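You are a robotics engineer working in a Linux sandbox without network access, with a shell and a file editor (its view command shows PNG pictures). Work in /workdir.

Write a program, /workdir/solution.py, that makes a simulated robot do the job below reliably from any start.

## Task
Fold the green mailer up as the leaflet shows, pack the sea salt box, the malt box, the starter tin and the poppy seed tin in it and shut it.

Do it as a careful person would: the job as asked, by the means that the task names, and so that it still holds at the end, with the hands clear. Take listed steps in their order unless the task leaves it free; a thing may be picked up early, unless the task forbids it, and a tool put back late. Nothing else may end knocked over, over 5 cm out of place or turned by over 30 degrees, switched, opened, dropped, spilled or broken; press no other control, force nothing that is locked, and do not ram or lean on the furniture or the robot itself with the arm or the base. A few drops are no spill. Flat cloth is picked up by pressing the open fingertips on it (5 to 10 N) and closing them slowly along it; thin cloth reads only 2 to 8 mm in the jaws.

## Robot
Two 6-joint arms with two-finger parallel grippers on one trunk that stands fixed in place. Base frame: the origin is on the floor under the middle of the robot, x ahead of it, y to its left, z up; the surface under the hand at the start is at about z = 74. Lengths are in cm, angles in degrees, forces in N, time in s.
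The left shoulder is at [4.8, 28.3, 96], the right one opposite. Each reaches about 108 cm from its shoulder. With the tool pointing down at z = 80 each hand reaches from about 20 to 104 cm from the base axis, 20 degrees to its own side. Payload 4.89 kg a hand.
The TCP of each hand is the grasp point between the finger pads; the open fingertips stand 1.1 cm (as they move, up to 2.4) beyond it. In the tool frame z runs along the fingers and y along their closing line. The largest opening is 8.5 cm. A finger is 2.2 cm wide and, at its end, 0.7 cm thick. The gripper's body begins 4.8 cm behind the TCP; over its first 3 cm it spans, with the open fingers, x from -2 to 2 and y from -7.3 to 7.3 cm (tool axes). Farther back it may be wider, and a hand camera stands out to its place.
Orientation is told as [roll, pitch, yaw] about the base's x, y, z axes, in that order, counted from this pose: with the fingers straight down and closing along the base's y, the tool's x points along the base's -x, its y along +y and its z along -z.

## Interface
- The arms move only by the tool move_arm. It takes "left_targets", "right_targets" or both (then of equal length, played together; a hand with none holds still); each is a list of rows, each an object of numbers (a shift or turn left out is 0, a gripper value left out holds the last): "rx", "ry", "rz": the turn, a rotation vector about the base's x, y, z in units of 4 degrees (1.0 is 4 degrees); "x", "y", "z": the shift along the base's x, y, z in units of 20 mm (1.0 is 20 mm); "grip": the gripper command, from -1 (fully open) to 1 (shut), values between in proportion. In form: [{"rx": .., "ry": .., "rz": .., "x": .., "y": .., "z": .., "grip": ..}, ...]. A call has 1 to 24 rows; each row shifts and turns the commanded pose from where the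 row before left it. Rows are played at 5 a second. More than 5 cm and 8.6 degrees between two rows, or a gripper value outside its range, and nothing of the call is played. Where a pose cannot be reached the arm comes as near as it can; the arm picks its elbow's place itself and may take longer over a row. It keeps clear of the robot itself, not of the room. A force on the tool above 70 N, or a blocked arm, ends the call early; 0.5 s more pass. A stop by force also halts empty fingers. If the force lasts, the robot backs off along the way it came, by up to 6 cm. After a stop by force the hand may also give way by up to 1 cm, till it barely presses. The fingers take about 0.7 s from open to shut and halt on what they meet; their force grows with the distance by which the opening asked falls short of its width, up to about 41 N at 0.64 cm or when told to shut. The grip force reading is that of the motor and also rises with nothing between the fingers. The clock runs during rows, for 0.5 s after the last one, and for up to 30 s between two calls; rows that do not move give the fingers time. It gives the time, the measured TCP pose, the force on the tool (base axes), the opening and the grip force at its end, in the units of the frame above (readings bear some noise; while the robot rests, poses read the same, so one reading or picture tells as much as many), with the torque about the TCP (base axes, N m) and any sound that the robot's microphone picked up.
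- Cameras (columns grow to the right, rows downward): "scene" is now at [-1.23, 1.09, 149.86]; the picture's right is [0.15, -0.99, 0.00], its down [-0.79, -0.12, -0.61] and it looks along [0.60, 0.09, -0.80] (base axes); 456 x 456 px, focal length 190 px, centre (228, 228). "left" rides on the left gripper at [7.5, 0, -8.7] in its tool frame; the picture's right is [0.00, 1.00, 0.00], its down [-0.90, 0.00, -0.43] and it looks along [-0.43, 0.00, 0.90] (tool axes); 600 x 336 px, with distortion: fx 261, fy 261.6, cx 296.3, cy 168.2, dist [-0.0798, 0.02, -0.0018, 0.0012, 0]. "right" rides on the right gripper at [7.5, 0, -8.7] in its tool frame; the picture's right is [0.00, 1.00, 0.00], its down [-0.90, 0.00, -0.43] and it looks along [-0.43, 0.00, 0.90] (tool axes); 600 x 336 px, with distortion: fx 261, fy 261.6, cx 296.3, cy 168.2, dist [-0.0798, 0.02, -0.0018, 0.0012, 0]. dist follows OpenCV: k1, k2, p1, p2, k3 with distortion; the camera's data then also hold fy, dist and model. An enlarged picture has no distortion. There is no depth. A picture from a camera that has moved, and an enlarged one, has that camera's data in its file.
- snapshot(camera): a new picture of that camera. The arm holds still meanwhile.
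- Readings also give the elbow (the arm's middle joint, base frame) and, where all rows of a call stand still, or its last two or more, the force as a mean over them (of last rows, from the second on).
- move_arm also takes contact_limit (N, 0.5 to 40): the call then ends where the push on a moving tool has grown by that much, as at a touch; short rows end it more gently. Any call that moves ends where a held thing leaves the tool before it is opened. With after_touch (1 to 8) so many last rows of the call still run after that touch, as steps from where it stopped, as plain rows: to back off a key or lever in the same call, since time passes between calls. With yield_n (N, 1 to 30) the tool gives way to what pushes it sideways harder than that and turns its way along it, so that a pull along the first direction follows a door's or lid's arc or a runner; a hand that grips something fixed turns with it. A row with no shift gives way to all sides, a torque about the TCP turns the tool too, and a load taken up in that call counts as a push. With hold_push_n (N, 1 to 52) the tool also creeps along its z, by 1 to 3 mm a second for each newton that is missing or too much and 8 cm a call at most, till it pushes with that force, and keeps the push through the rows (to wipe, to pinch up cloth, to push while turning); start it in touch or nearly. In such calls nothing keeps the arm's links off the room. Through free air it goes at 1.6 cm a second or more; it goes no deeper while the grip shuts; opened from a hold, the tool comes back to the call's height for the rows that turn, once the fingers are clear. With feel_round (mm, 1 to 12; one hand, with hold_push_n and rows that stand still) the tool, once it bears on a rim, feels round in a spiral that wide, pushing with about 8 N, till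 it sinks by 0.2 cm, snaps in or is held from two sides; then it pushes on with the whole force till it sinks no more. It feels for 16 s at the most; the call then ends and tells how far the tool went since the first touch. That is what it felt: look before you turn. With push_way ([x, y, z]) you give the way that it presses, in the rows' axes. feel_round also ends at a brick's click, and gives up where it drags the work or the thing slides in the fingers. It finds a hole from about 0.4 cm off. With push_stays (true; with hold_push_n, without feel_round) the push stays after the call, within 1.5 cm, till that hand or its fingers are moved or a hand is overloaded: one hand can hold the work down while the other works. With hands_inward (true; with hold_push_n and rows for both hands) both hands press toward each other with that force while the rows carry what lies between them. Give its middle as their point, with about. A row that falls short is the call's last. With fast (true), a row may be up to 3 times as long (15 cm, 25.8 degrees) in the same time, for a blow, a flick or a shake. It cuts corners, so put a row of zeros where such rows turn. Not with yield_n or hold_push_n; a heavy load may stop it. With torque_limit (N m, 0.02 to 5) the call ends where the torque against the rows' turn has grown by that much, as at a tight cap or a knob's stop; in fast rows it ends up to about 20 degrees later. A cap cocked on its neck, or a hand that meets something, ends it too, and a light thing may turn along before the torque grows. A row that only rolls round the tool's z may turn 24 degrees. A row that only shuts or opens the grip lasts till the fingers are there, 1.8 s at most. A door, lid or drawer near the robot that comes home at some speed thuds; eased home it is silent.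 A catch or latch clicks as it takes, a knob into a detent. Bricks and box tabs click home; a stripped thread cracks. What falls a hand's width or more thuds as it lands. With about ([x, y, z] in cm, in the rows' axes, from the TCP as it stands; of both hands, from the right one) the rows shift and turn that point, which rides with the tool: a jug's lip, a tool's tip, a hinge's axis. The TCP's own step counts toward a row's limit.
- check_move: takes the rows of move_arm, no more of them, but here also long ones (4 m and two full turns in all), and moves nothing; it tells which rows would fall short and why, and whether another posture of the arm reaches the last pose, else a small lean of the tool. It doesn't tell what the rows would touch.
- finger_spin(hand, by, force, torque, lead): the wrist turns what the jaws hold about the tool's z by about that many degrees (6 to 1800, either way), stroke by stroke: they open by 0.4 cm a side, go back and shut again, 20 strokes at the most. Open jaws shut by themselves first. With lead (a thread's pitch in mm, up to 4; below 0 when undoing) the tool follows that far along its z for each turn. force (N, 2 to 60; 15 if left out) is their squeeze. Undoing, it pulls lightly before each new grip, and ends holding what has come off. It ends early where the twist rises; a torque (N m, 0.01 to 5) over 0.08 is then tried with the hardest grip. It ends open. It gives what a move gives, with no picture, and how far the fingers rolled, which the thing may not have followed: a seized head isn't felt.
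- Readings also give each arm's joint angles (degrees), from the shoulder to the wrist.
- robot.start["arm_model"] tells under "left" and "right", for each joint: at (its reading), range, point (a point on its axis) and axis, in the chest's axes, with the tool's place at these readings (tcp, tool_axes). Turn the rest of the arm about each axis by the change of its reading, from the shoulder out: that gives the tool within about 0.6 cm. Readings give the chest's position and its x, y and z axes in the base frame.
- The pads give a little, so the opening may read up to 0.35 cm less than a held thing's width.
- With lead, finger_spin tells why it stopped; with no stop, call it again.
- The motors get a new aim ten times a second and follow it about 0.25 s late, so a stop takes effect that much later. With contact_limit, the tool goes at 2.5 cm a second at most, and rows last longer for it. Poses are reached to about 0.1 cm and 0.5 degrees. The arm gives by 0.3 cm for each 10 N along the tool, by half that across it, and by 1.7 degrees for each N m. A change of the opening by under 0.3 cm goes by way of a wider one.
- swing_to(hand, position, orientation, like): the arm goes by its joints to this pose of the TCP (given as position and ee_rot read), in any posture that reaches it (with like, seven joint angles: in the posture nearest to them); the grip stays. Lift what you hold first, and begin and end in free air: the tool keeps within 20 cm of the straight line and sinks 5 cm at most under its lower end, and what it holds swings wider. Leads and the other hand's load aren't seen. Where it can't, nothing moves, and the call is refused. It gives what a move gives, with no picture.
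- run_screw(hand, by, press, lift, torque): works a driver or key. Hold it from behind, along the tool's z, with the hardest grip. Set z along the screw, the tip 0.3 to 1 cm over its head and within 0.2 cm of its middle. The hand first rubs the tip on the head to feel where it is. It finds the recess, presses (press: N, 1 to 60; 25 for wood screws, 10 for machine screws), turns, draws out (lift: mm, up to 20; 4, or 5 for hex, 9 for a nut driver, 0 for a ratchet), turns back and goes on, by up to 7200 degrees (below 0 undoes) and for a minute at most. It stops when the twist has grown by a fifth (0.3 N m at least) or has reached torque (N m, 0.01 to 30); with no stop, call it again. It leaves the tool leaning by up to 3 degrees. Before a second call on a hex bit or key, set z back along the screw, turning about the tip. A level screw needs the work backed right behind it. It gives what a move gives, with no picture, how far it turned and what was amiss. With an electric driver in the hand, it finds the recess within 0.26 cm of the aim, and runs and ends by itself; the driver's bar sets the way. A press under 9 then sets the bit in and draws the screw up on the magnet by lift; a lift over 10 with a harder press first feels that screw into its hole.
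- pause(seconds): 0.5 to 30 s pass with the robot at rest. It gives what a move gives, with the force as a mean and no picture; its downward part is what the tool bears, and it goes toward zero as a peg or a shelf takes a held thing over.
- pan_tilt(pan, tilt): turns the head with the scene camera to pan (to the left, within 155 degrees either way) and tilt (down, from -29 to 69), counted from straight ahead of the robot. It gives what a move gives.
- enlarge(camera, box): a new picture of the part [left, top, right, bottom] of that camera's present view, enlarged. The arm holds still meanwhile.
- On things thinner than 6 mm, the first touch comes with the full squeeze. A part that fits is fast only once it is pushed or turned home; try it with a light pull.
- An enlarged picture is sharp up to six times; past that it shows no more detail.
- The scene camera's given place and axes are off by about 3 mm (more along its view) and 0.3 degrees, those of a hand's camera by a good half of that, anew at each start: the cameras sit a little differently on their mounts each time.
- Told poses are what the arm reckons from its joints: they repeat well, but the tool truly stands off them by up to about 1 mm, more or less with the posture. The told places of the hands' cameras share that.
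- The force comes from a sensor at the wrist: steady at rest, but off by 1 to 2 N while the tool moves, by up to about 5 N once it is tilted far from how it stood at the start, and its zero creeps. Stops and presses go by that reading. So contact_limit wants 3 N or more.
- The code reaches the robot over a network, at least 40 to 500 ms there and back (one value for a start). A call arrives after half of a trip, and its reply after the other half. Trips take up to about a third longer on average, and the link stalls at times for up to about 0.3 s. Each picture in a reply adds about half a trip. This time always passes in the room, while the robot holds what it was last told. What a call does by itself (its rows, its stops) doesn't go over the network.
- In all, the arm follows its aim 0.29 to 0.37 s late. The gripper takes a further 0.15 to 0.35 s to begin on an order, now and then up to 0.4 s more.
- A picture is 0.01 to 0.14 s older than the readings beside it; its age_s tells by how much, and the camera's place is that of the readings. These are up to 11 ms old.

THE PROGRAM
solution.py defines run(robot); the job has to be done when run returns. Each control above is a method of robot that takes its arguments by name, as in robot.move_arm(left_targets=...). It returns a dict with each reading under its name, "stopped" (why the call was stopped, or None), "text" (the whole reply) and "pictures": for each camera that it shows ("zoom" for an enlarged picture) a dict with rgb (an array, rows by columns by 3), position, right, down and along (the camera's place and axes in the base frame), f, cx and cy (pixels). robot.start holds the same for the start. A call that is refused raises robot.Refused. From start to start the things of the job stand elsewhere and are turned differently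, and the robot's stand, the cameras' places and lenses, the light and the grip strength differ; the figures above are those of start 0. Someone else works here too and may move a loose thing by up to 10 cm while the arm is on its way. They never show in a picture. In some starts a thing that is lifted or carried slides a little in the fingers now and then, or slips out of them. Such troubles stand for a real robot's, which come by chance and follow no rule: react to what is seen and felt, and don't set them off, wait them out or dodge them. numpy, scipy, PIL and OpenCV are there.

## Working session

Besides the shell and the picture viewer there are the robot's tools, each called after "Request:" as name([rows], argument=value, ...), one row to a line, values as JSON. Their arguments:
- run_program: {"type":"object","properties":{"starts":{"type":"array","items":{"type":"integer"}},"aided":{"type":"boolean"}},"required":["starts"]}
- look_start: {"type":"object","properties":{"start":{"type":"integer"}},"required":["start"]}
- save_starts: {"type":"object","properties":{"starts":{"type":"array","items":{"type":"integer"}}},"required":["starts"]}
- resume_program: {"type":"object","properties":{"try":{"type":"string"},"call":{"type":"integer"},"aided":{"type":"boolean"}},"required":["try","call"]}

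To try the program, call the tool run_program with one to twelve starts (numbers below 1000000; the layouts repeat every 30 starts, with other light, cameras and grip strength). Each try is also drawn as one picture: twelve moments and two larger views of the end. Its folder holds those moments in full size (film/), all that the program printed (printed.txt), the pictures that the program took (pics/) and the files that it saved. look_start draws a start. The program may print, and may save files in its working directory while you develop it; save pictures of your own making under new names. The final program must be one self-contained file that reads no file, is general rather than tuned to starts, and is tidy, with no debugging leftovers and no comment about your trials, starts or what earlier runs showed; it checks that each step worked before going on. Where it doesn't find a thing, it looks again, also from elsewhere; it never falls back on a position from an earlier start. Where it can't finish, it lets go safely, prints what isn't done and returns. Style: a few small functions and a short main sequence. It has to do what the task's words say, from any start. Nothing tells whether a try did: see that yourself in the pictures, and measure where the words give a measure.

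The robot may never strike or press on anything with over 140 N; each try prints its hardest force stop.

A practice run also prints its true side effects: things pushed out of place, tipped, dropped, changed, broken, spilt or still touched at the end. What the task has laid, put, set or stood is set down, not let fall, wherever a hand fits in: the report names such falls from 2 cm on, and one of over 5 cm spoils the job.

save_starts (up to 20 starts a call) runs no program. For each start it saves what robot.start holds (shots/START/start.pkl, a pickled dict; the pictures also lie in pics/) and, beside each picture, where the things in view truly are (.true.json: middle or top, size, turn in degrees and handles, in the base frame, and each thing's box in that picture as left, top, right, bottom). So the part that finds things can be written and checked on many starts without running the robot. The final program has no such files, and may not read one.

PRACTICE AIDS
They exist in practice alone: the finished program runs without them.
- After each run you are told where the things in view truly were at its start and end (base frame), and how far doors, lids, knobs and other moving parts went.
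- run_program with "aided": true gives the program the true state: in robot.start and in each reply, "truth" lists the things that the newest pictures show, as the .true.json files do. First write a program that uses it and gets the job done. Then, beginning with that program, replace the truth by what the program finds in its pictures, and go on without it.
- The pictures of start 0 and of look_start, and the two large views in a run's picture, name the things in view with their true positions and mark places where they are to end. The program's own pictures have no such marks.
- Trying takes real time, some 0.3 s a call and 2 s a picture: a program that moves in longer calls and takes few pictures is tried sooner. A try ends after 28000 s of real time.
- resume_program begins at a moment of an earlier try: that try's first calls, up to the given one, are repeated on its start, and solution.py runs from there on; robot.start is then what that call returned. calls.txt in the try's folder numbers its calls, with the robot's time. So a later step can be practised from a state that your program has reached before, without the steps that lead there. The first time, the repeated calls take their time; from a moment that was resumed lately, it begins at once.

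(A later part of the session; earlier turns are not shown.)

View /tmp/m1.png

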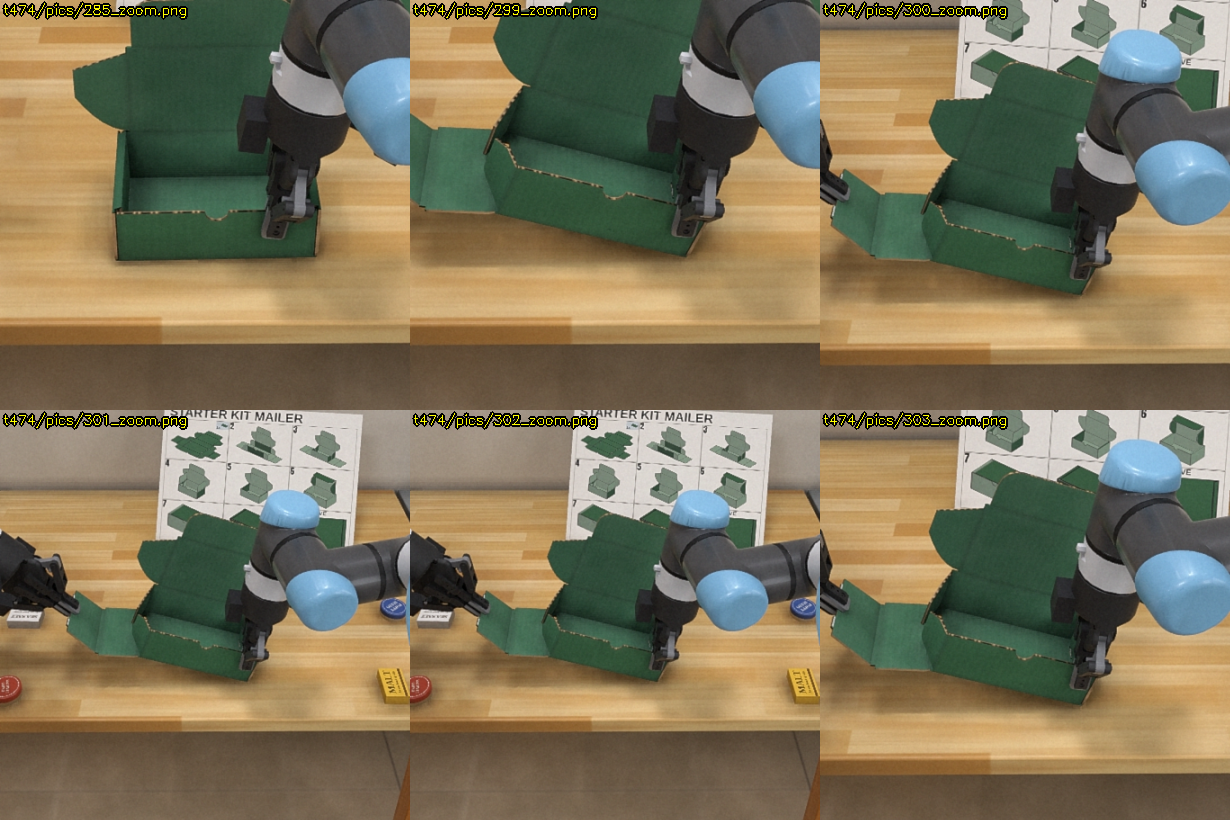

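```bash
cd /workdir && wc -l p*.py && cat p4_fold.py
```

```text
  191 p1_base.py
  312 p2_see.py
  464 p3_place.py
  289 p4_fold.py
   91 p5_pack.py
  101 p6_shut.py
   48 p7_main.py
   95 pdev.py
 1591 total


# ---------------------------------------------------------------- folding the tray

def hand(side, swing=0, out=0, ahead=0):
    """A hand's orientation: the camera swung toward its own side, the wrist leaning out and toward the lid."""
    return tool(side * swing - 90, side * out, ahead)


def stand_by(job, sides=HAND):
    """Take the hands out to the sides of the mailer."""
    job.move({side: [[vec(27 * side, -8, 14), hand(side), 0]] for side in sides})


def observe(job, *folds):
    """Find the mailer's place anew, and the angles of the named folds."""
    picture = job.look(job.to_robot(vec(0, 5, 4)), 26)
    mailer = job.mailer
    for _ in range(2):
        mailer = fit_mailer(picture, mailer, POSE, span=12)[0]
        for fold in folds:
            least = -44 if 'ear' in fold[0] else 56 if fold == 'back' and 'front' in mailer else 0
            mailer[fold] = find_fold(picture, mailer, fold, range(least, 125, 4))
        mailer, found = fit_mailer(picture, mailer, {**POSE, **dict.fromkeys(folds, 8)}, span=6)
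        if found > 130:
            job.mailer = mailer
            job.take_frame(mailer)
            return [mailer[fold] for fold in folds]
        picture = job.look(job.to_robot(vec(0, 5, 4)), 36)
        mailer = search_mailer(picture, job.mailer, np.arange(-45, 46, 3))
        check(mailer, 'the mailer is not found')
    raise Trouble('the mailer is not folded as it should be')


def behind_back_wall(side, angle, radius=19, u=5.8):
    axes = hand(side, blend(angle, (10, 90), (0, 90)), blend(angle, (20, 70, 120, 160), (60, 48, 15, 10)),
                blend(angle, (20, 90, 120, 160), (-4, 12, 15, 5)))
    cos, sin = cos_sin(angle)
    return against((side * u, 5.4 + radius * cos, HALF_CARD + radius * sin), (0, sin, -cos), axes)


def raise_back_wall(job, side):
    """Tip the blank over the table's edge to get a finger under its flap; then hold the base and lift the flap."""
    spot, pressing = vec(-3 * side, -11.2, 0), hand(-side, out=10)
    x, y, _ = job.to_robot(spot)
    depth = 0.21 * (edge_x(job, y) - x) - 2 * HALF_CARD
    job.mailer['back'] = 10
    job.move({-side: [[spot + (0, 0, 6), pressing, 0], spot + (0, 0, 1)],
              side: [[vec(14 * side, 23.7, 8), behind_back_wall(side, 0)[1], 0], vec(11 * side, 23.7, 2.4)]})
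    job.go(-side, [against(spot - (0, 0, depth), (0, 0, 1), pressing, gap=0)], 0.3)
    job.go(side, [vec(5.8 * side, 23.7, 2.4)], 2)
    job.go(-side, [spot + (0, 0, 1), spot + (0, 0, 5), [vec(-side, -0.5, 6), hand(-side, ahead=-38), 8],
                   vec(-side, -0.5, 2.6)], 2)
    job.hold_down(-side, 14)
    observe(job)
    job.go(side, [behind_back_wall(side, angle) for angle in (*range(15, 116, 5), *range(105, 44, -10))], 2)
    job.stop_holding(-side)
    job.move({side: [job.tip(side) + (16 * side, 0, 0)], -side: [job.tip(-side) + (0, -4, 4)]})
    job.mailer['back'] = 62


def crease_back_wall(job, side, beyond):
    """Fold the back wall forward far enough that it springs back to upright."""
    def near_hinge(angle):
        return behind_back_wall(side, angle, 5.2, 0)

    start = int(job.mailer['back']) - 17
    point, axes, _ = behind_back_wall(side, start)
    job.move({-side: [[vec(-17.5 * side, 0, 6), hand(-side, 90, 30), 6.5], vec(-17.5 * side, 0, 1.9)],
              side: [[point + (16 * side, 0, 0), axes, 0], point]})
    job.hold_down(-side, 18)
    job.go(side, [behind_back_wall(side, angle, u=blend(angle, (100, 120), (5.8, 0)))
                  for angle in (*range(start, 121, 5), 125)] + [near_hinge(122), near_hinge(135)], 2)
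    job.go(side, [near_hinge(angle) for angle in range(140, 171, 5)], 0.25, contact_limit=8)
    job.go(side, [job.tip(side) + (0, -0.5, -1.3)], 0.25, yielding=True)
    for _ in range(14):
        _, v, z = job.tip(side, measured=True) - (0, 5.3, HALF_CARD)
        if np.degrees(np.arctan2(z, v) + np.arcsin(0.46 / np.hypot(z, v))) > beyond:
            break
        job.go(side, [job.tip(side) + (0, -0.1, -0.28), STILL], 0.15, yielding=True)
    job.go(side, [*map(near_hinge, range(150, 119, -10)), behind_back_wall(side, 120, u=0),
                  *(behind_back_wall(side, angle) for angle in (100, 85, 70))], 2)
    job.go(side, [job.tip(side) + (16 * side, 0, 0)])
    job.stop_holding(-side)
    job.mailer.update({'back': 95, ('back ear', -1): -37, ('back ear', 1): -37})


def fold_back_wall(job):
    side, beyond = 1 if job.mailer['y'] <= 0 else -1, 158
    for _ in range(7):
        if 'back' in job.mailer:
            stand_by(job)
            if observe(job, 'back')[0] > 86:
                return
            if job.mailer['back'] < 8:
                place_blank(job)
        if job.mailer.get('back', 0) < 35:
            raise_back_wall(job, side)
        else:
            crease_back_wall(job, side, beyond)
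            beyond += 3
    raise Trouble('the back wall does not stay up')


def outside_front_wall(angle, radius=4.8):
    axes, (cos, sin) = hand(1, out=10, ahead=blend(angle, (60, 120), (-30, -15))), cos_sin(angle)
    return [vec(5, -5.4 - radius * cos - 0.15 * sin, HALF_CARD + radius * sin - 0.15 * cos) + 1.1 * axes[:, 0], axes, 0]


def pinch(job, side, thickness):
    """Shut the jaws on the card, and once more if their hold is weak."""
    job.grip(side, 0)
    if job.squeeze(side) < 13:
        job.grip(side, thickness + 0.5)
        job.grip(side, 0)
    check(thickness - 0.2 < job.width(side) < thickness + 0.4, 'the fingers missed the card')


def let_go(job, side):
    job.grip(side, 3, yielding=True)
    job.go(side, [job.drawn_back(side, 7)])


def pinch_front_wall(job, side):
    """Draw the leaning front wall upright between the jaws, and hold the mailer by it."""
    job.go(side, [vec(16 * side, -8, 12), [vec(6.3 * side, -6.4, 11), hand(side, 90, 10), 6.5], vec(5 * side, -6.4, 3.6)])
    job.go(side, [[vec(5 * side, -5.4, 3.6), None, 1.5], [None, None, 0]], 0.4)
    pinch(job, side, 0.3)


def fold_front_wall(job):
    """Lift the overhanging front wall from below, crease it and draw the mailer on to the table by it."""
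    job.move({-1: [[vec(-15, -3, 6), hand(-1, 0, 25, -16), 0], vec(-4, -2, 4), vec(-4, 0.8, 1.9)],
              1: [[vec(5, -15, 6), outside_front_wall(0)[1], 0], vec(5, -15, -2)]})
    job.hold_down(-1, 16)
    angles = *range(-10, 111, 10), 112, *range(105, 44, -10)
    job.go(1, [outside_front_wall(-20, 5), *map(outside_front_wall, angles)], 1.5)
    job.go(1, [job.tip(1) + (0, -2, 4), vec(9, -8, 12)])
    pinch_front_wall(job, 1)
    job.stop_holding(-1)
    job.go(-1, [job.tip(-1) - (0, 1, 0), job.drawn_back(-1, 9) - (3, 1, 0), vec(-22, -2, 12)])
    job.go(1, [job.tip(1) + (0, DRAW_IN, 0)], 1)
    job.mailer['x'], job.mailer['y'], _ = job.to_robot(vec(0, DRAW_IN, 0))
    job.mailer['front'] = 90
    check(observe(job, 'front')[0] > 80, 'the front wall is not up')
    felt = np.clip(job.tip(1, measured=True)[1] + 5.45, -0.5, 0.5)  # the jaws place the wall better than the head does
    job.correction = job.correction[0], job.correction[1] + job.axes[:, 1] * felt
    observe(job)


def behind_ear(side, end, angle):
    if end > 0:
        axes = hand(side, 0, blend(angle, (130, 165), (50, 43)), blend(angle, (0, 60, 110, 165), (10, -10, -12, -28)))
    else:
        axes = hand(side, 0, 50, blend(angle, (0, 70, 130, 165), (-10, 0, 0, 8)))
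    (cos, sin), radius = cos_sin(angle), 3.7 if end > 0 else 3.4
    return against((side * (9 + radius * cos), end * (5.4 - radius * sin), 2.1), (side * sin, end * cos, 0), axes)


def fold_ears(job, side):
    """Fold the ears of one side in so far that they spring back to square."""
    for end, ear, start in ((1, ('back ear', side), -40), (-1, ('front ear', side), -10)):
        for _ in range(3):
            point, axes, _ = behind_ear(side, end, start)
            job.go(side, [[point + (6 * side, 3 * end, 5), axes, 0], point + (2 * side, 2.5 * end, 0),
                          point + (0, 1.5 * end, 0)])
            job.go(side, [behind_ear(side, end, angle) for angle in (*range(start, 161, 10), 169)], 1.5)
            job.go(side, [STILL, *(behind_ear(side, end, angle) for angle in range(155, 64, -15))], 1.5)
            job.go(side, [job.tip(side) + (9 * side, 0, 4)])
            job.mailer[ear] = 85
            if observe(job, 'back', ear)[1] > 65:
                break
        else:
            raise Trouble(f'the {HAND[side]} {ear[0]} does not stay in')


def under_side_wall(side, angle):
    axes, (cos, sin) = hand(side, 0, blend(angle, (0, 90), (45, 40)), blend(angle, (30, 90), (0, -10))), cos_sin(angle)
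    return against((side * (9.33 + 11.2 * cos), 0, HALF_CARD + 11.2 * sin), (side * sin, 0, -cos), axes)


def straighten_back_wall(job, side):
    """Push the lid forward if it leans back, as the ear then stands too high for the side wall to go over."""
    if observe(job, 'back')[0] > 88:
        return
    beside, behind = vec(22 * side, 10.5, 11.5), vec(11.5 * side, 10.5, 11.5)
    job.go(side, [[vec(22 * side, 0, 9), hand(side, 0, 45), 0], beside, behind])
    job.go(side, [vec(11.5 * side, 5.2, 11.5), STILL], 1)
    job.go(side, [behind, beside, vec(22 * side, 0, 9)])
    job.mailer['back'] = 90


def get_under_side_wall(job, side):
    """Tip the mailer with the other hand, so that a finger gets under the side wall."""
    point, axes = job.tip(-side), job.orientation(-side)
    tipping, edge = turn(y=-7 * side), vec((-9.5 if job.mailer.get(('outer', -side)) else -22) * side, 0, 0)
    job.move({-side: [[edge + tipping @ (point - edge), tipping @ axes]],
              side: [[vec(25.5 * side, 0, 6), hand(side, 0, 45), 0]]}, 1.5)
    job.go(side, [vec(24.5 * side, 0, 1)], 1.5)
    job.go(side, [vec(20.5 * side, 0, 1)], 0.5, contact_limit=6)
    if job.go(-side, [[point, axes]], 0.5, contact_limit=12):  # the front wall has slid in the jaws
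        job.go(-side, [[None, None, 0.5], STILL, STILL, [point, axes]], 0.5)
        pinch(job, -side, 0.3)


def raise_side_wall(job, side):
    """Stand the side wall up on a finger, with the back wall upright beside it."""
    is_up = False
    for _ in range(6):
        straighten_back_wall(job, side)
        if not is_up:
            get_under_side_wall(job, side)
        job.go(side, [under_side_wall(side, angle) for angle in (*range(30 if is_up else 10, 91, 10), 95)], 1)
        job.mailer['outer', side] = 90
        back, outer = observe(job, 'back', ('outer', side))
        is_up = outer > 75
        if is_up and back > 85:
            return
    check(is_up, f'the {HAND[side]} wall did not come up')


def astride(side, inner, outer):
    """The pose with one fingertip at each of two points (u, z) across a side wall."""
    (u, z), (across, drop) = np.add(inner, outer) / 2, np.subtract(outer, inner) * (1, -1)
    axes = turn(x=10) @ hand(side, 0, np.degrees(np.arctan2(drop, across)))
    return [vec(side * u, 0, z), axes, np.hypot(across, drop) - 0.7]


ROLL = (((7.3, 11.15), (11.3, 7.8)), ((5.3, 9.55), (10, 5.5)), ((4.3, 7.05), (9.85, 4.2)), ((4.3, 4), (9.85, 2.6)),
        ((5.5, 1.8), (9.85, 1.5)), ((6.6, 0.9), (9.85, 0.9)), ((7.5, 0.85), (9.85, 0.85)), ((8.15, 0.85), (9.85, 0.85)))
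ROLL_AGAIN = (((10, 12), (16, 7)), ((9, 10), (14.5, 4)), ((6, 9.5), (11, 5)), *ROLL[1:])


def roll_side_wall(job, side, stages):
    """Roll the inner wall down over the ears between the jaws, and squeeze it home."""
    job.go(side, [pose for tips in stages for pose in (astride(side, *tips), STILL)], 0.6, yielding=True)
    job.go(side, [[None, None, 0], *[STILL] * 4], yielding=True)
    let_go(job, side)


def sprung_open(job, side):
    """Whether the side wall is seen to slant outward."""
    job.go(side, [job.tip(side) + (0, 0, 2), [vec(22 * side, 0, 11), hand(side, 0, 45), 0]])
    u, v = np.meshgrid(np.arange(11.5, 13, 0.2), np.arange(-4, 1, 0.5))
    return shows_card(job.look(job.origin, 20), job.to_robot(np.stack([side * u, v, u - 9], -1))).mean() > 0.5


def press_wall_top(job, side, v):
    job.go(side, [[vec(8.9 * side, v, 10), hand(side, ahead=-10), 0], vec(8.9 * side, v, 7.3)])
    job.go(side, [vec(8.9 * side, v, 5.5)], 0.2, contact_limit=12)
    job.go(side, [vec(8.9 * side, v, 9)])


def lock_side_wall(job, side):
    """Raise a side wall, roll it in and press on it till both tabs have clicked."""
    raise_side_wall(job, side)
    job.clicks = 0
    for stages in (ROLL, *[ROLL_AGAIN] * 5):
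        roll_side_wall(job, side, stages)
        if sprung_open(job, side):
            job.mailer['outer', side], job.clicks = 48, 0
            straighten_back_wall(job, side)
            continue
        for v in (-0.5, 1):
            press_wall_top(job, side, v)
            if job.clicks >= 2:
                job.mailer.update({('outer', side): 90, ('top', side): 81, ('inner', side): 98})
                return
    raise Trouble(f'the tabs of the {HAND[side]} wall did not lock')


def hand_over(job, side):
    """Pass the front wall to the hand of this side."""
    pinch_front_wall(job, side)
    let_go(job, -side)
    job.go(-side, [vec(-20 * side, -6, 12)])
    observe(job)


def fold_side_walls(job):
    fold_ears(job, -1)
    hand_over(job, -1)
    fold_ears(job, 1)
    lock_side_wall(job, 1)
    hand_over(job, 1)
    lock_side_wall(job, -1)
    let_go(job, 1)
    stand_by(job)
    check(min(observe(job, 'back', 'front', ('outer', -1), ('outer', 1))) > 75, 'the walls do not stand')
```

```bash
cd /workdir && cat p1_base.py && cat pdev.py && cat mk.sh && cat main_std.py && cat p7_main.py
```

```text
"""Fold the green mailer, pack the two boxes and the two tins in it, and shut it.

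The flat blank is slid to the table's front edge, where a finger can get under it. Its walls are
creased and raised, the side walls are rolled over the ears till their tabs lock, the goods are
set in, and the lid is shut with its wings and flap inside.

Lengths are in cm, angles in degrees. Hand poses are given in the mailer's frame: the origin is
on the table under the middle of the base panel, u runs to the right, v toward the lid and z up.
A side is +1 for the right and -1 for the left, and also names the hand of that side. A pose is
[fingertip point, orientation, opening]; whatever is left out or None stays as it was.
"""
import re
from contextlib import suppress
from itertools import chain, zip_longest

import cv2
import numpy as np
from scipy.spatial.transform import Rotation

HAND = {-1: 'left', 1: 'right'}
POINTING_DOWN = np.diag([-1.0, 1.0, -1.0])
STILL = [None]
blend = np.interp


class Trouble(Exception):
    """A step has not worked."""


def check(passed, otherwise):
    if not passed:
        raise Trouble(otherwise)


# ---------------------------------------------------------------- geometry

def vec(*values):
    return np.array(values, float)


def cos_sin(angle):
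    return np.cos(np.radians(angle)), np.sin(np.radians(angle))


def wrap(angle, period=360):
    return (angle + period / 2) % period - period / 2


def turn(x=0.0, y=0.0, z=0.0):
    """The matrix of a rotation vector."""
    return cv2.Rodrigues(np.radians(vec(x, y, z)))[0]


def turn_between(first, second):
    return np.degrees(Rotation.from_matrix(second @ first.T).as_rotvec())


def tool(camera=-90, lean_u=0, lean_v=0):
    """Fingers down, the camera toward the given bearing, the wrist leaning toward +u and +v."""
    return turn(-lean_v, lean_u) @ turn(z=camera + 180) @ POINTING_DOWN


def finger_length(opening):
    """How far the fingertips stand beyond the TCP."""
    return 2.39 + 5.7 * (np.sqrt(1 - (opening / 11.4 - 0.105) ** 2) - 0.9945)


def against(point, normal, axes, gap=0.15):
    """The pose in which the shut fingertips bear on a card with this normal at this point."""
    normal = vec(*normal)
    offset = gap + 1.1 * abs(axes[:, 0] @ normal) + 0.7 * abs(axes[:, 1] @ normal)
    return [vec(*point) + offset * normal, axes, 0]


# ---------------------------------------------------------------- the arms

class Arms:
    """Moves the fingertips through poses in the mailer's frame."""

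    def __init__(self, robot):
        self.robot, self.reply = robot, robot.start
        self.origin, self.axes = vec(70, 0, 74), turn(z=-90)
        self.opening = {side: min(8.5, self.width(side)) for side in HAND}
        self.aim, self.clicks = {}, 0
        self.sync()

    def to_robot(self, points):
        return points @ self.axes.T + self.origin

    def to_mailer(self, points):
        return (points - self.origin) @ self.axes

    def width(self, side):
        return self.reply[HAND[side] + '_width']

    def squeeze(self, side):
        return self.reply[HAND[side] + '_gripper_force']

    def measured(self, side):
        angles = self.reply[HAND[side] + '_ee_rot']
        axes = Rotation.from_euler('xyz', angles, degrees=True).as_matrix() @ POINTING_DOWN
        return vec(*self.reply[HAND[side] + '_position']), axes

    def sync(self, sides=HAND):
        self.aim.update({side: self.measured(side) for side in sides})

    def tip(self, side, measured=False):
        place, axes = self.measured(side) if measured else self.aim[side]
        return self.to_mailer(place + axes[:, 2] * finger_length(self.opening[side]))

    def orientation(self, side):
        return self.axes.T @ self.aim[side][1]

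    def drawn_back(self, side, distance):
        return self.tip(side) - self.orientation(side)[:, 2] * distance

    def paths(self, poses, step):
        """Each hand's poses with as many between them as the rows need; the hands keep in step."""
        paths = {side: [(self.tip(side), self.orientation(side), self.opening[side])] for side in poses}
        for targets in zip_longest(*poses.values()):
            legs, count = [], 1
            for path, pose in zip(paths.values(), targets):
                pose = (pose + [None, None])[:3] if isinstance(pose, list) else [pose, None, None]
                point, axes, opening = (old if new is None else new for old, new in zip(path[-1], pose))
                shift, spin, spread = point - path[-1][0], turn_between(path[-1][1], axes), opening - path[-1][2]
                legs.append((*path[-1], shift, spin, spread))
                count = max(count, np.linalg.norm(shift) / step, abs(spread) / 2.5,
                            np.linalg.norm(spin) / min(8, 4 * step + 2))
            for path, (point, axes, opening, shift, spin, spread) in zip(paths.values(), legs):
                path += [(point + part * shift, turn(*part * spin) @ axes, opening + part * spread)
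                         for part in np.linspace(0, 1, int(count + 0.999) + 1)[1:]]
        return {side: path[1:] for side, path in paths.items()}

    def rows(self, side, path):
        """The rows that lead along a path, and the aim after them."""
        rows, aim, before = [], self.aim[side], self.opening[side]
        for point, axes, opening in path:
            axes = self.axes @ axes
            place = self.to_robot(point) - axes[:, 2] * finger_length(opening)
            steps = np.round([*(place - aim[0]) / 2, *turn_between(aim[1], axes) / 4], 2)
            rows.append(dict(zip(('x', 'y', 'z', 'rx', 'ry', 'rz'), map(float, steps))))
            if abs(opening - before) > 1e-6:
                rows[-1]['grip'] = float(np.clip(1 - opening / 4.25, -1, 1))
            aim, before = (aim[0] + 2 * steps[:3], turn(*4 * steps[3:]) @ aim[1]), opening
        return rows, aim

    def move(self, poses, step=3.5, carrying=False, yielding=False, **options):
        """Take the hands through their poses together; tell why they were stopped, if they were."""
        paths, done = self.paths(poses, step), 0
        while done < max(map(len, paths.values())):
            targets = {}
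            for side, path in paths.items():
                part = path[done:done + 24]
                targets[HAND[side] + '_targets'], self.aim[side] = self.rows(side, part)
                self.opening[side] = part[-1][2]
            self.reply = self.robot.move_arm(**targets, **options)
            self.clicks += ''.join(re.findall('heard:.*', self.reply['text'])).count('click')
            stopped = self.reply['stopped']
            if stopped:
                self.sync()
                if 'left the tool' in stopped and not carrying:
                    done += max(0, int(re.search(r'row (\d+)', stopped).group(1)) - 1)
                    self.opening.update({side: path[done][2] + 1e-3 for side, path in paths.items()})
                    paths, done = self.paths({side: map(list, path[done:]) for side, path in paths.items()}, step), 0
                    continue
                check(carrying or 'contact_limit' in options, 'a hand was stopped: ' + stopped)
                return stopped
            if 'hold_push_n' in options:
                self.sync(paths)
            elif not yielding and any(np.linalg.norm(self.measured(s)[0] - self.aim[s][0]) > 1 for s in paths):
                self.sync(paths)
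                raise Trouble('a hand did not get to its place')
            done += 24
        return None

    def go(self, side, poses, step=3.5, **options):
        return self.move({side: poses}, step, **options)

    def grip(self, side, opening, **options):
        self.go(side, [[None, None, opening], STILL, STILL], **options)

    def hold_down(self, side, force):
        """Press the card under the fingers on the table, and leave the push on."""
        touched = self.go(side, [self.tip(side) - (0, 0, 2.6)], 0.3, contact_limit=4)
        check(touched, 'the fingers found no card to hold down')
        self.go(side, [STILL] * 5, hold_push_n=force, push_way=[0, 0, -1], push_stays=True)

    def stop_holding(self, side):
        self.go(side, [self.tip(side) + (0, 0, 2.5), STILL], yielding=True)
        self.sync([side])


# ================================================================ development only
import functools, pickle, builtins
def print(*a, **k):
    with open('log.txt', 'a') as f: builtins.print(*a, **k, file=f)
    if 'TROUBLE' in str(a) or 'ALL DONE' in str(a): builtins.print(*a)
def _f(a, n=1): return '[' + ' '.join(f'{x:.{n}f}' for x in np.ravel(a)) + ']'
TRUTH = {}
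_ab = lambda n: 'LID' if n == 'lid' else ''.join(w[0] for w in n.split()).upper()
class Spy:
    def __init__(s, r): s.r = r; s.start = r.start; s.Refused = r.Refused; s.n = 0; s.clock = 0
    def __getattr__(s, k):
        def call(**kw):
            out = getattr(s.r, k)(**kw); s.n += 1; s.clock = out.get('clock', s.clock)
            for t in out.get('truth') or []: TRUTH[t['name'].replace('green mailer ', '')] = t
            if k == 'move_arm' and ('short' in out['text'] or 'reach' in out['text']): print('   text:', [l[:260] for l in out['text'].split('\n') if 'short' in l or 'reach' in l])
            st = out.get('stopped')
            if st and 'as much as was asked' not in st: print('   stop:', st.replace('; the commanded pose is now the measured one', '')[:150])
            return out
        return call
def say(job, tag, *more):
    print(f'{job.robot.clock:.0f}s #{job.robot.n}', tag, *more)
def hands(job):
    return ' '.join(f"{HAND[s][0]}{_f(job.tip(s, True))} F{_f(vec(*job.reply[HAND[s] + '_wrist_force']) @ job.axes, 0)} w{job.width(s):.1f}" for s in HAND)
def truth(job):
    m = TRUTH.get('green mailer')
    if not m or not job.mailer: return ''
    e = (vec(job.mailer['x'], job.mailer['y'], 0) - m['centre']) @ job.axes
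    return f"err {_f(e[:2], 2)} {wrap(job.mailer['yaw'] - m['yaw']):.1f} | " + ' '.join(f"{_ab(n)}={t['now']:.0f}" for n, t in sorted(TRUTH.items()) if 'now' in t and abs(t['now']) > 1.5 and 'stamp' not in n)
def pose_of(m): return _f([m['x'], m['y'], m['yaw']])
def after(name, text):
    f = globals().get(name)
    if f is None: return
    def g(job, *a, **k):
        r = f(job, *a, **k); t = text(job, r, *a)
        if t is not None: say(job, name, t)
        return r
    globals()[name] = g
def good_err(job, n):
    g = job.goods[n]; t = TRUTH.get(n)
    return f"{n[:4]}{_f(g.centre[:2], 0)}m{g.misfit:.2f}" + (f" e{_f((g.centre - t['centre'])[:2])}" if t else '') + ('!' if g.size[2] > 2 else '')
after('calibrate', lambda j, r: f"edge {_f(j.edge, 2)} corr {_f(j.correction[0] @ (75, 0, 0) + j.correction[1] - (75, 0, 0), 2)}")
after('choose_goal', lambda j, r: pose_of(r) + ' from ' + pose_of(j.mailer) + ' ' + truth(j) + ' '.join(good_err(j, n) for n in j.goods))
after('slide_blank', lambda j, r, c, p: f"{_f(np.array(c)[:, :2], 0)} from {pose_of(j.mailer)} to {pose_of(p[-1])} {hands(j)} {j.reply['stopped'] and 'STOPPED'}")
after('pick_up', lambda j, r, s, n: f"{r and _f(r)} w{j.width(s):.2f} {good_err(j, n)}")
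after('put_down', lambda j, r, s, p, w: f"{r} {_f(p)}")
after('place_blank', lambda j, r: pose_of(j.mailer) + ' ' + truth(j))
def _nm(k): return k if isinstance(k, str) else 'LR'[k[1] > 0] + _ab(k[0])
def _true(keys):
    full = lambda k: {'back': 'back wall', 'front': 'front wall', 'flap': 'tuck flap'}.get(k, k) if isinstance(k, str) else HAND[k[1]] + ' ' + {'outer': 'outer wall', 'wing': 'lid wing'}.get(k[0], k[0])
    return [TRUTH.get(full(k), {}).get('now', np.nan) for k in keys]
def _err(job):
    m = TRUTH.get('green mailer')
    if not m: return pose_of(job.mailer)
    e = (vec(job.mailer['x'], job.mailer['y'], 0) - m['centre']) @ job.axes
    return f"{pose_of(job.mailer)} e{_f(e[:2])}{wrap(job.mailer['yaw'] - m['yaw']):.0f}"
after('observe', lambda j, r, *k: _err(j) + ''.join(f' {_nm(a)}={b:.0f}/{c:.0f}' for a, b, c in zip(k, r, _true(k))))
after('press_wall_top', lambda j, r, s, v: f'clicks {j.clicks}')
after('sprung_open', lambda j, r, *a: f'{r} ' + truth(j))
after('hand_over', lambda j, r, s: save(j, f'hand{s}'))
after('choose_slot', lambda j, r, *a: _f(r))
after('find_in_tray', lambda j, r, s, n: r and f"{_f(j.to_mailer(r.centre))} m{r.misfit:.2f} " + (f"e{_f(r.centre - TRUTH[n]['centre'])}" if n in TRUTH else ''))
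after('lid_gap', lambda j, r: f'{r:.2f} ' + truth(j))
def save(job, tag):
    d = {k: v for k, v in job.__dict__.items() if k not in ('robot', 'reply')}
    d['head'] = job.head.__dict__; d['goods'] = {n: g.__dict__ for n, g in job.goods.items()}
    pickle.dump(d, open(f'job_{tag}.pkl', 'wb')); say(job, 'SAVED', tag)
def restore(robot, path):
    def obj(c, d): o = c.__new__(c); o.__dict__.update(d); return o
    job = obj(Job, pickle.load(open(path, 'rb'))); job.robot = Spy(robot); job.reply = robot.start; job.__dict__.setdefault('packed', []); job.__dict__.setdefault('gains', dict.fromkeys(('scene', 'left', 'right'), np.ones(3)))
    job.head = obj(Picture, job.head); job.goods = {n: obj(Good, g) for n, g in job.goods.items()}
    return job
NAMES = [f.__name__ for f, _ in STEPS.values()]
TIMES = {f.__name__: n for f, n in STEPS.values()}
def steps(job, first='calibrate', last='shut_lid'):
    for name in NAMES[NAMES.index(first):NAMES.index(last) + 1]:
        def step(job):
            try: globals()[name](job)
            except (Trouble, job.robot.Refused) as t:
                say(job, 'TROUBLE', name, t, hands(job)); job.look(job.to_robot(vec(0, 5, 4)), 26); print(truth(job)); raise
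        if attempt(job, step, TIMES[name]): return
        save(job, name)
    inside = [n[:4] + _f(job.to_mailer(vec(*TRUTH[n]['centre']))) for n in COLOURS if n in TRUTH]
    print('ALL DONE', truth(job), *inside)
def peek(job, tag, *only):
    old = dict(TRUTH); job.look(job.to_robot(vec(0, 2, 6)), 24); m = TRUTH['green mailer']
    o = ' '.join(f"{_ab(n)}={t['now']:.1f}" + '?' * (t is old.get(n)) for n, t in sorted(TRUTH.items()) if 'now' in t and (_ab(n) in only or not only and abs(t['now']) > 1.5))
    _, v, z = (vec(*TRUTH.get('lid', m)['centre']) - m['centre']) @ turn(z=m['yaw'])
    say(job, tag, _f(job.to_mailer(vec(*m['centre']))), f"{wrap(m['yaw'] - job.mailer['yaw']):.0f} bw{np.degrees(np.arctan2(z, v - 5.4)):.1f}", o, hands(job), job.clicks or '')
def dump(): builtins.print(open('log.txt').read())
def rebase(job, opening, pose=None):
    job.opening = dict(zip((-1, 1), opening)); job.sync()
    if pose: job.mailer.update(zip(POSE, pose)); job.take_frame(job.mailer)
after('draw_from_walls', lambda j, r, *a: f"{_f(j.to_mailer(r.centre))} {_f(r.size)}")
after('pinch', lambda j, r, s, t: f"w{j.width(s):.2f} g{j.squeeze(s):.0f}")
#!/bin/sh
cat p1_base.py p2_see.py p3_place.py p4_fold.py p5_pack.py p6_shut.py p7_main.py "$@" > solution.py
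def run(robot):
    steps(Job(Spy(robot)))


# ---------------------------------------------------------------- the job

def withdraw(job):
    """Set down whatever is carried, let go and take the hands away."""
    for side in sorted(HAND, key=job.width, reverse=True):
        with suppress(Trouble, job.robot.Refused):
            job.sync()
            if job.opening[side] == 0 and job.width(side) > 1.5:
                job.go(side, [job.tip(side) * (1, 1, 0)], 0.4, carrying=True, contact_limit=4)
            if job.width(side) > 0.15:
                job.grip(side, min(job.width(side) + 1.5, 8.5), yielding=True)
            away = job.drawn_back(side, 9)
            job.go(side, [away, np.maximum(away, (-99, -99, 22))], 2, yielding=True)


def attempt(job, step, times):
    """Do a step, and after trouble clear the hands and begin it anew. Returns the trouble that remains."""
    for _ in range(times):
        try:
            return step(job)
        except (Trouble, job.robot.Refused) as trouble:
            remaining = trouble
            withdraw(job)
    return remaining


STEPS = {
    "find the mailer and the table's edge": (calibrate, 2),
    'place the flat mailer': (place_blank, 3),
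    'raise the back wall': (fold_back_wall, 3),
    'raise the front wall': (fold_front_wall, 1),
    'fold the ears in and lock the side walls': (fold_side_walls, 1),
    'pack the goods': (pack_goods, 3),
    'fold the wings in': (fold_wings, 3),
    'shut the lid': (shut_lid, 1),
}


def run(robot):
    job = Job(robot)
    for done, (step, times) in enumerate(STEPS.values()):
        trouble = attempt(job, step, times)
        if trouble:
            print(f'Not done: {", ".join(list(STEPS)[done:])} ({trouble}).')
            return
    print('The mailer is folded, packed and shut.')
```

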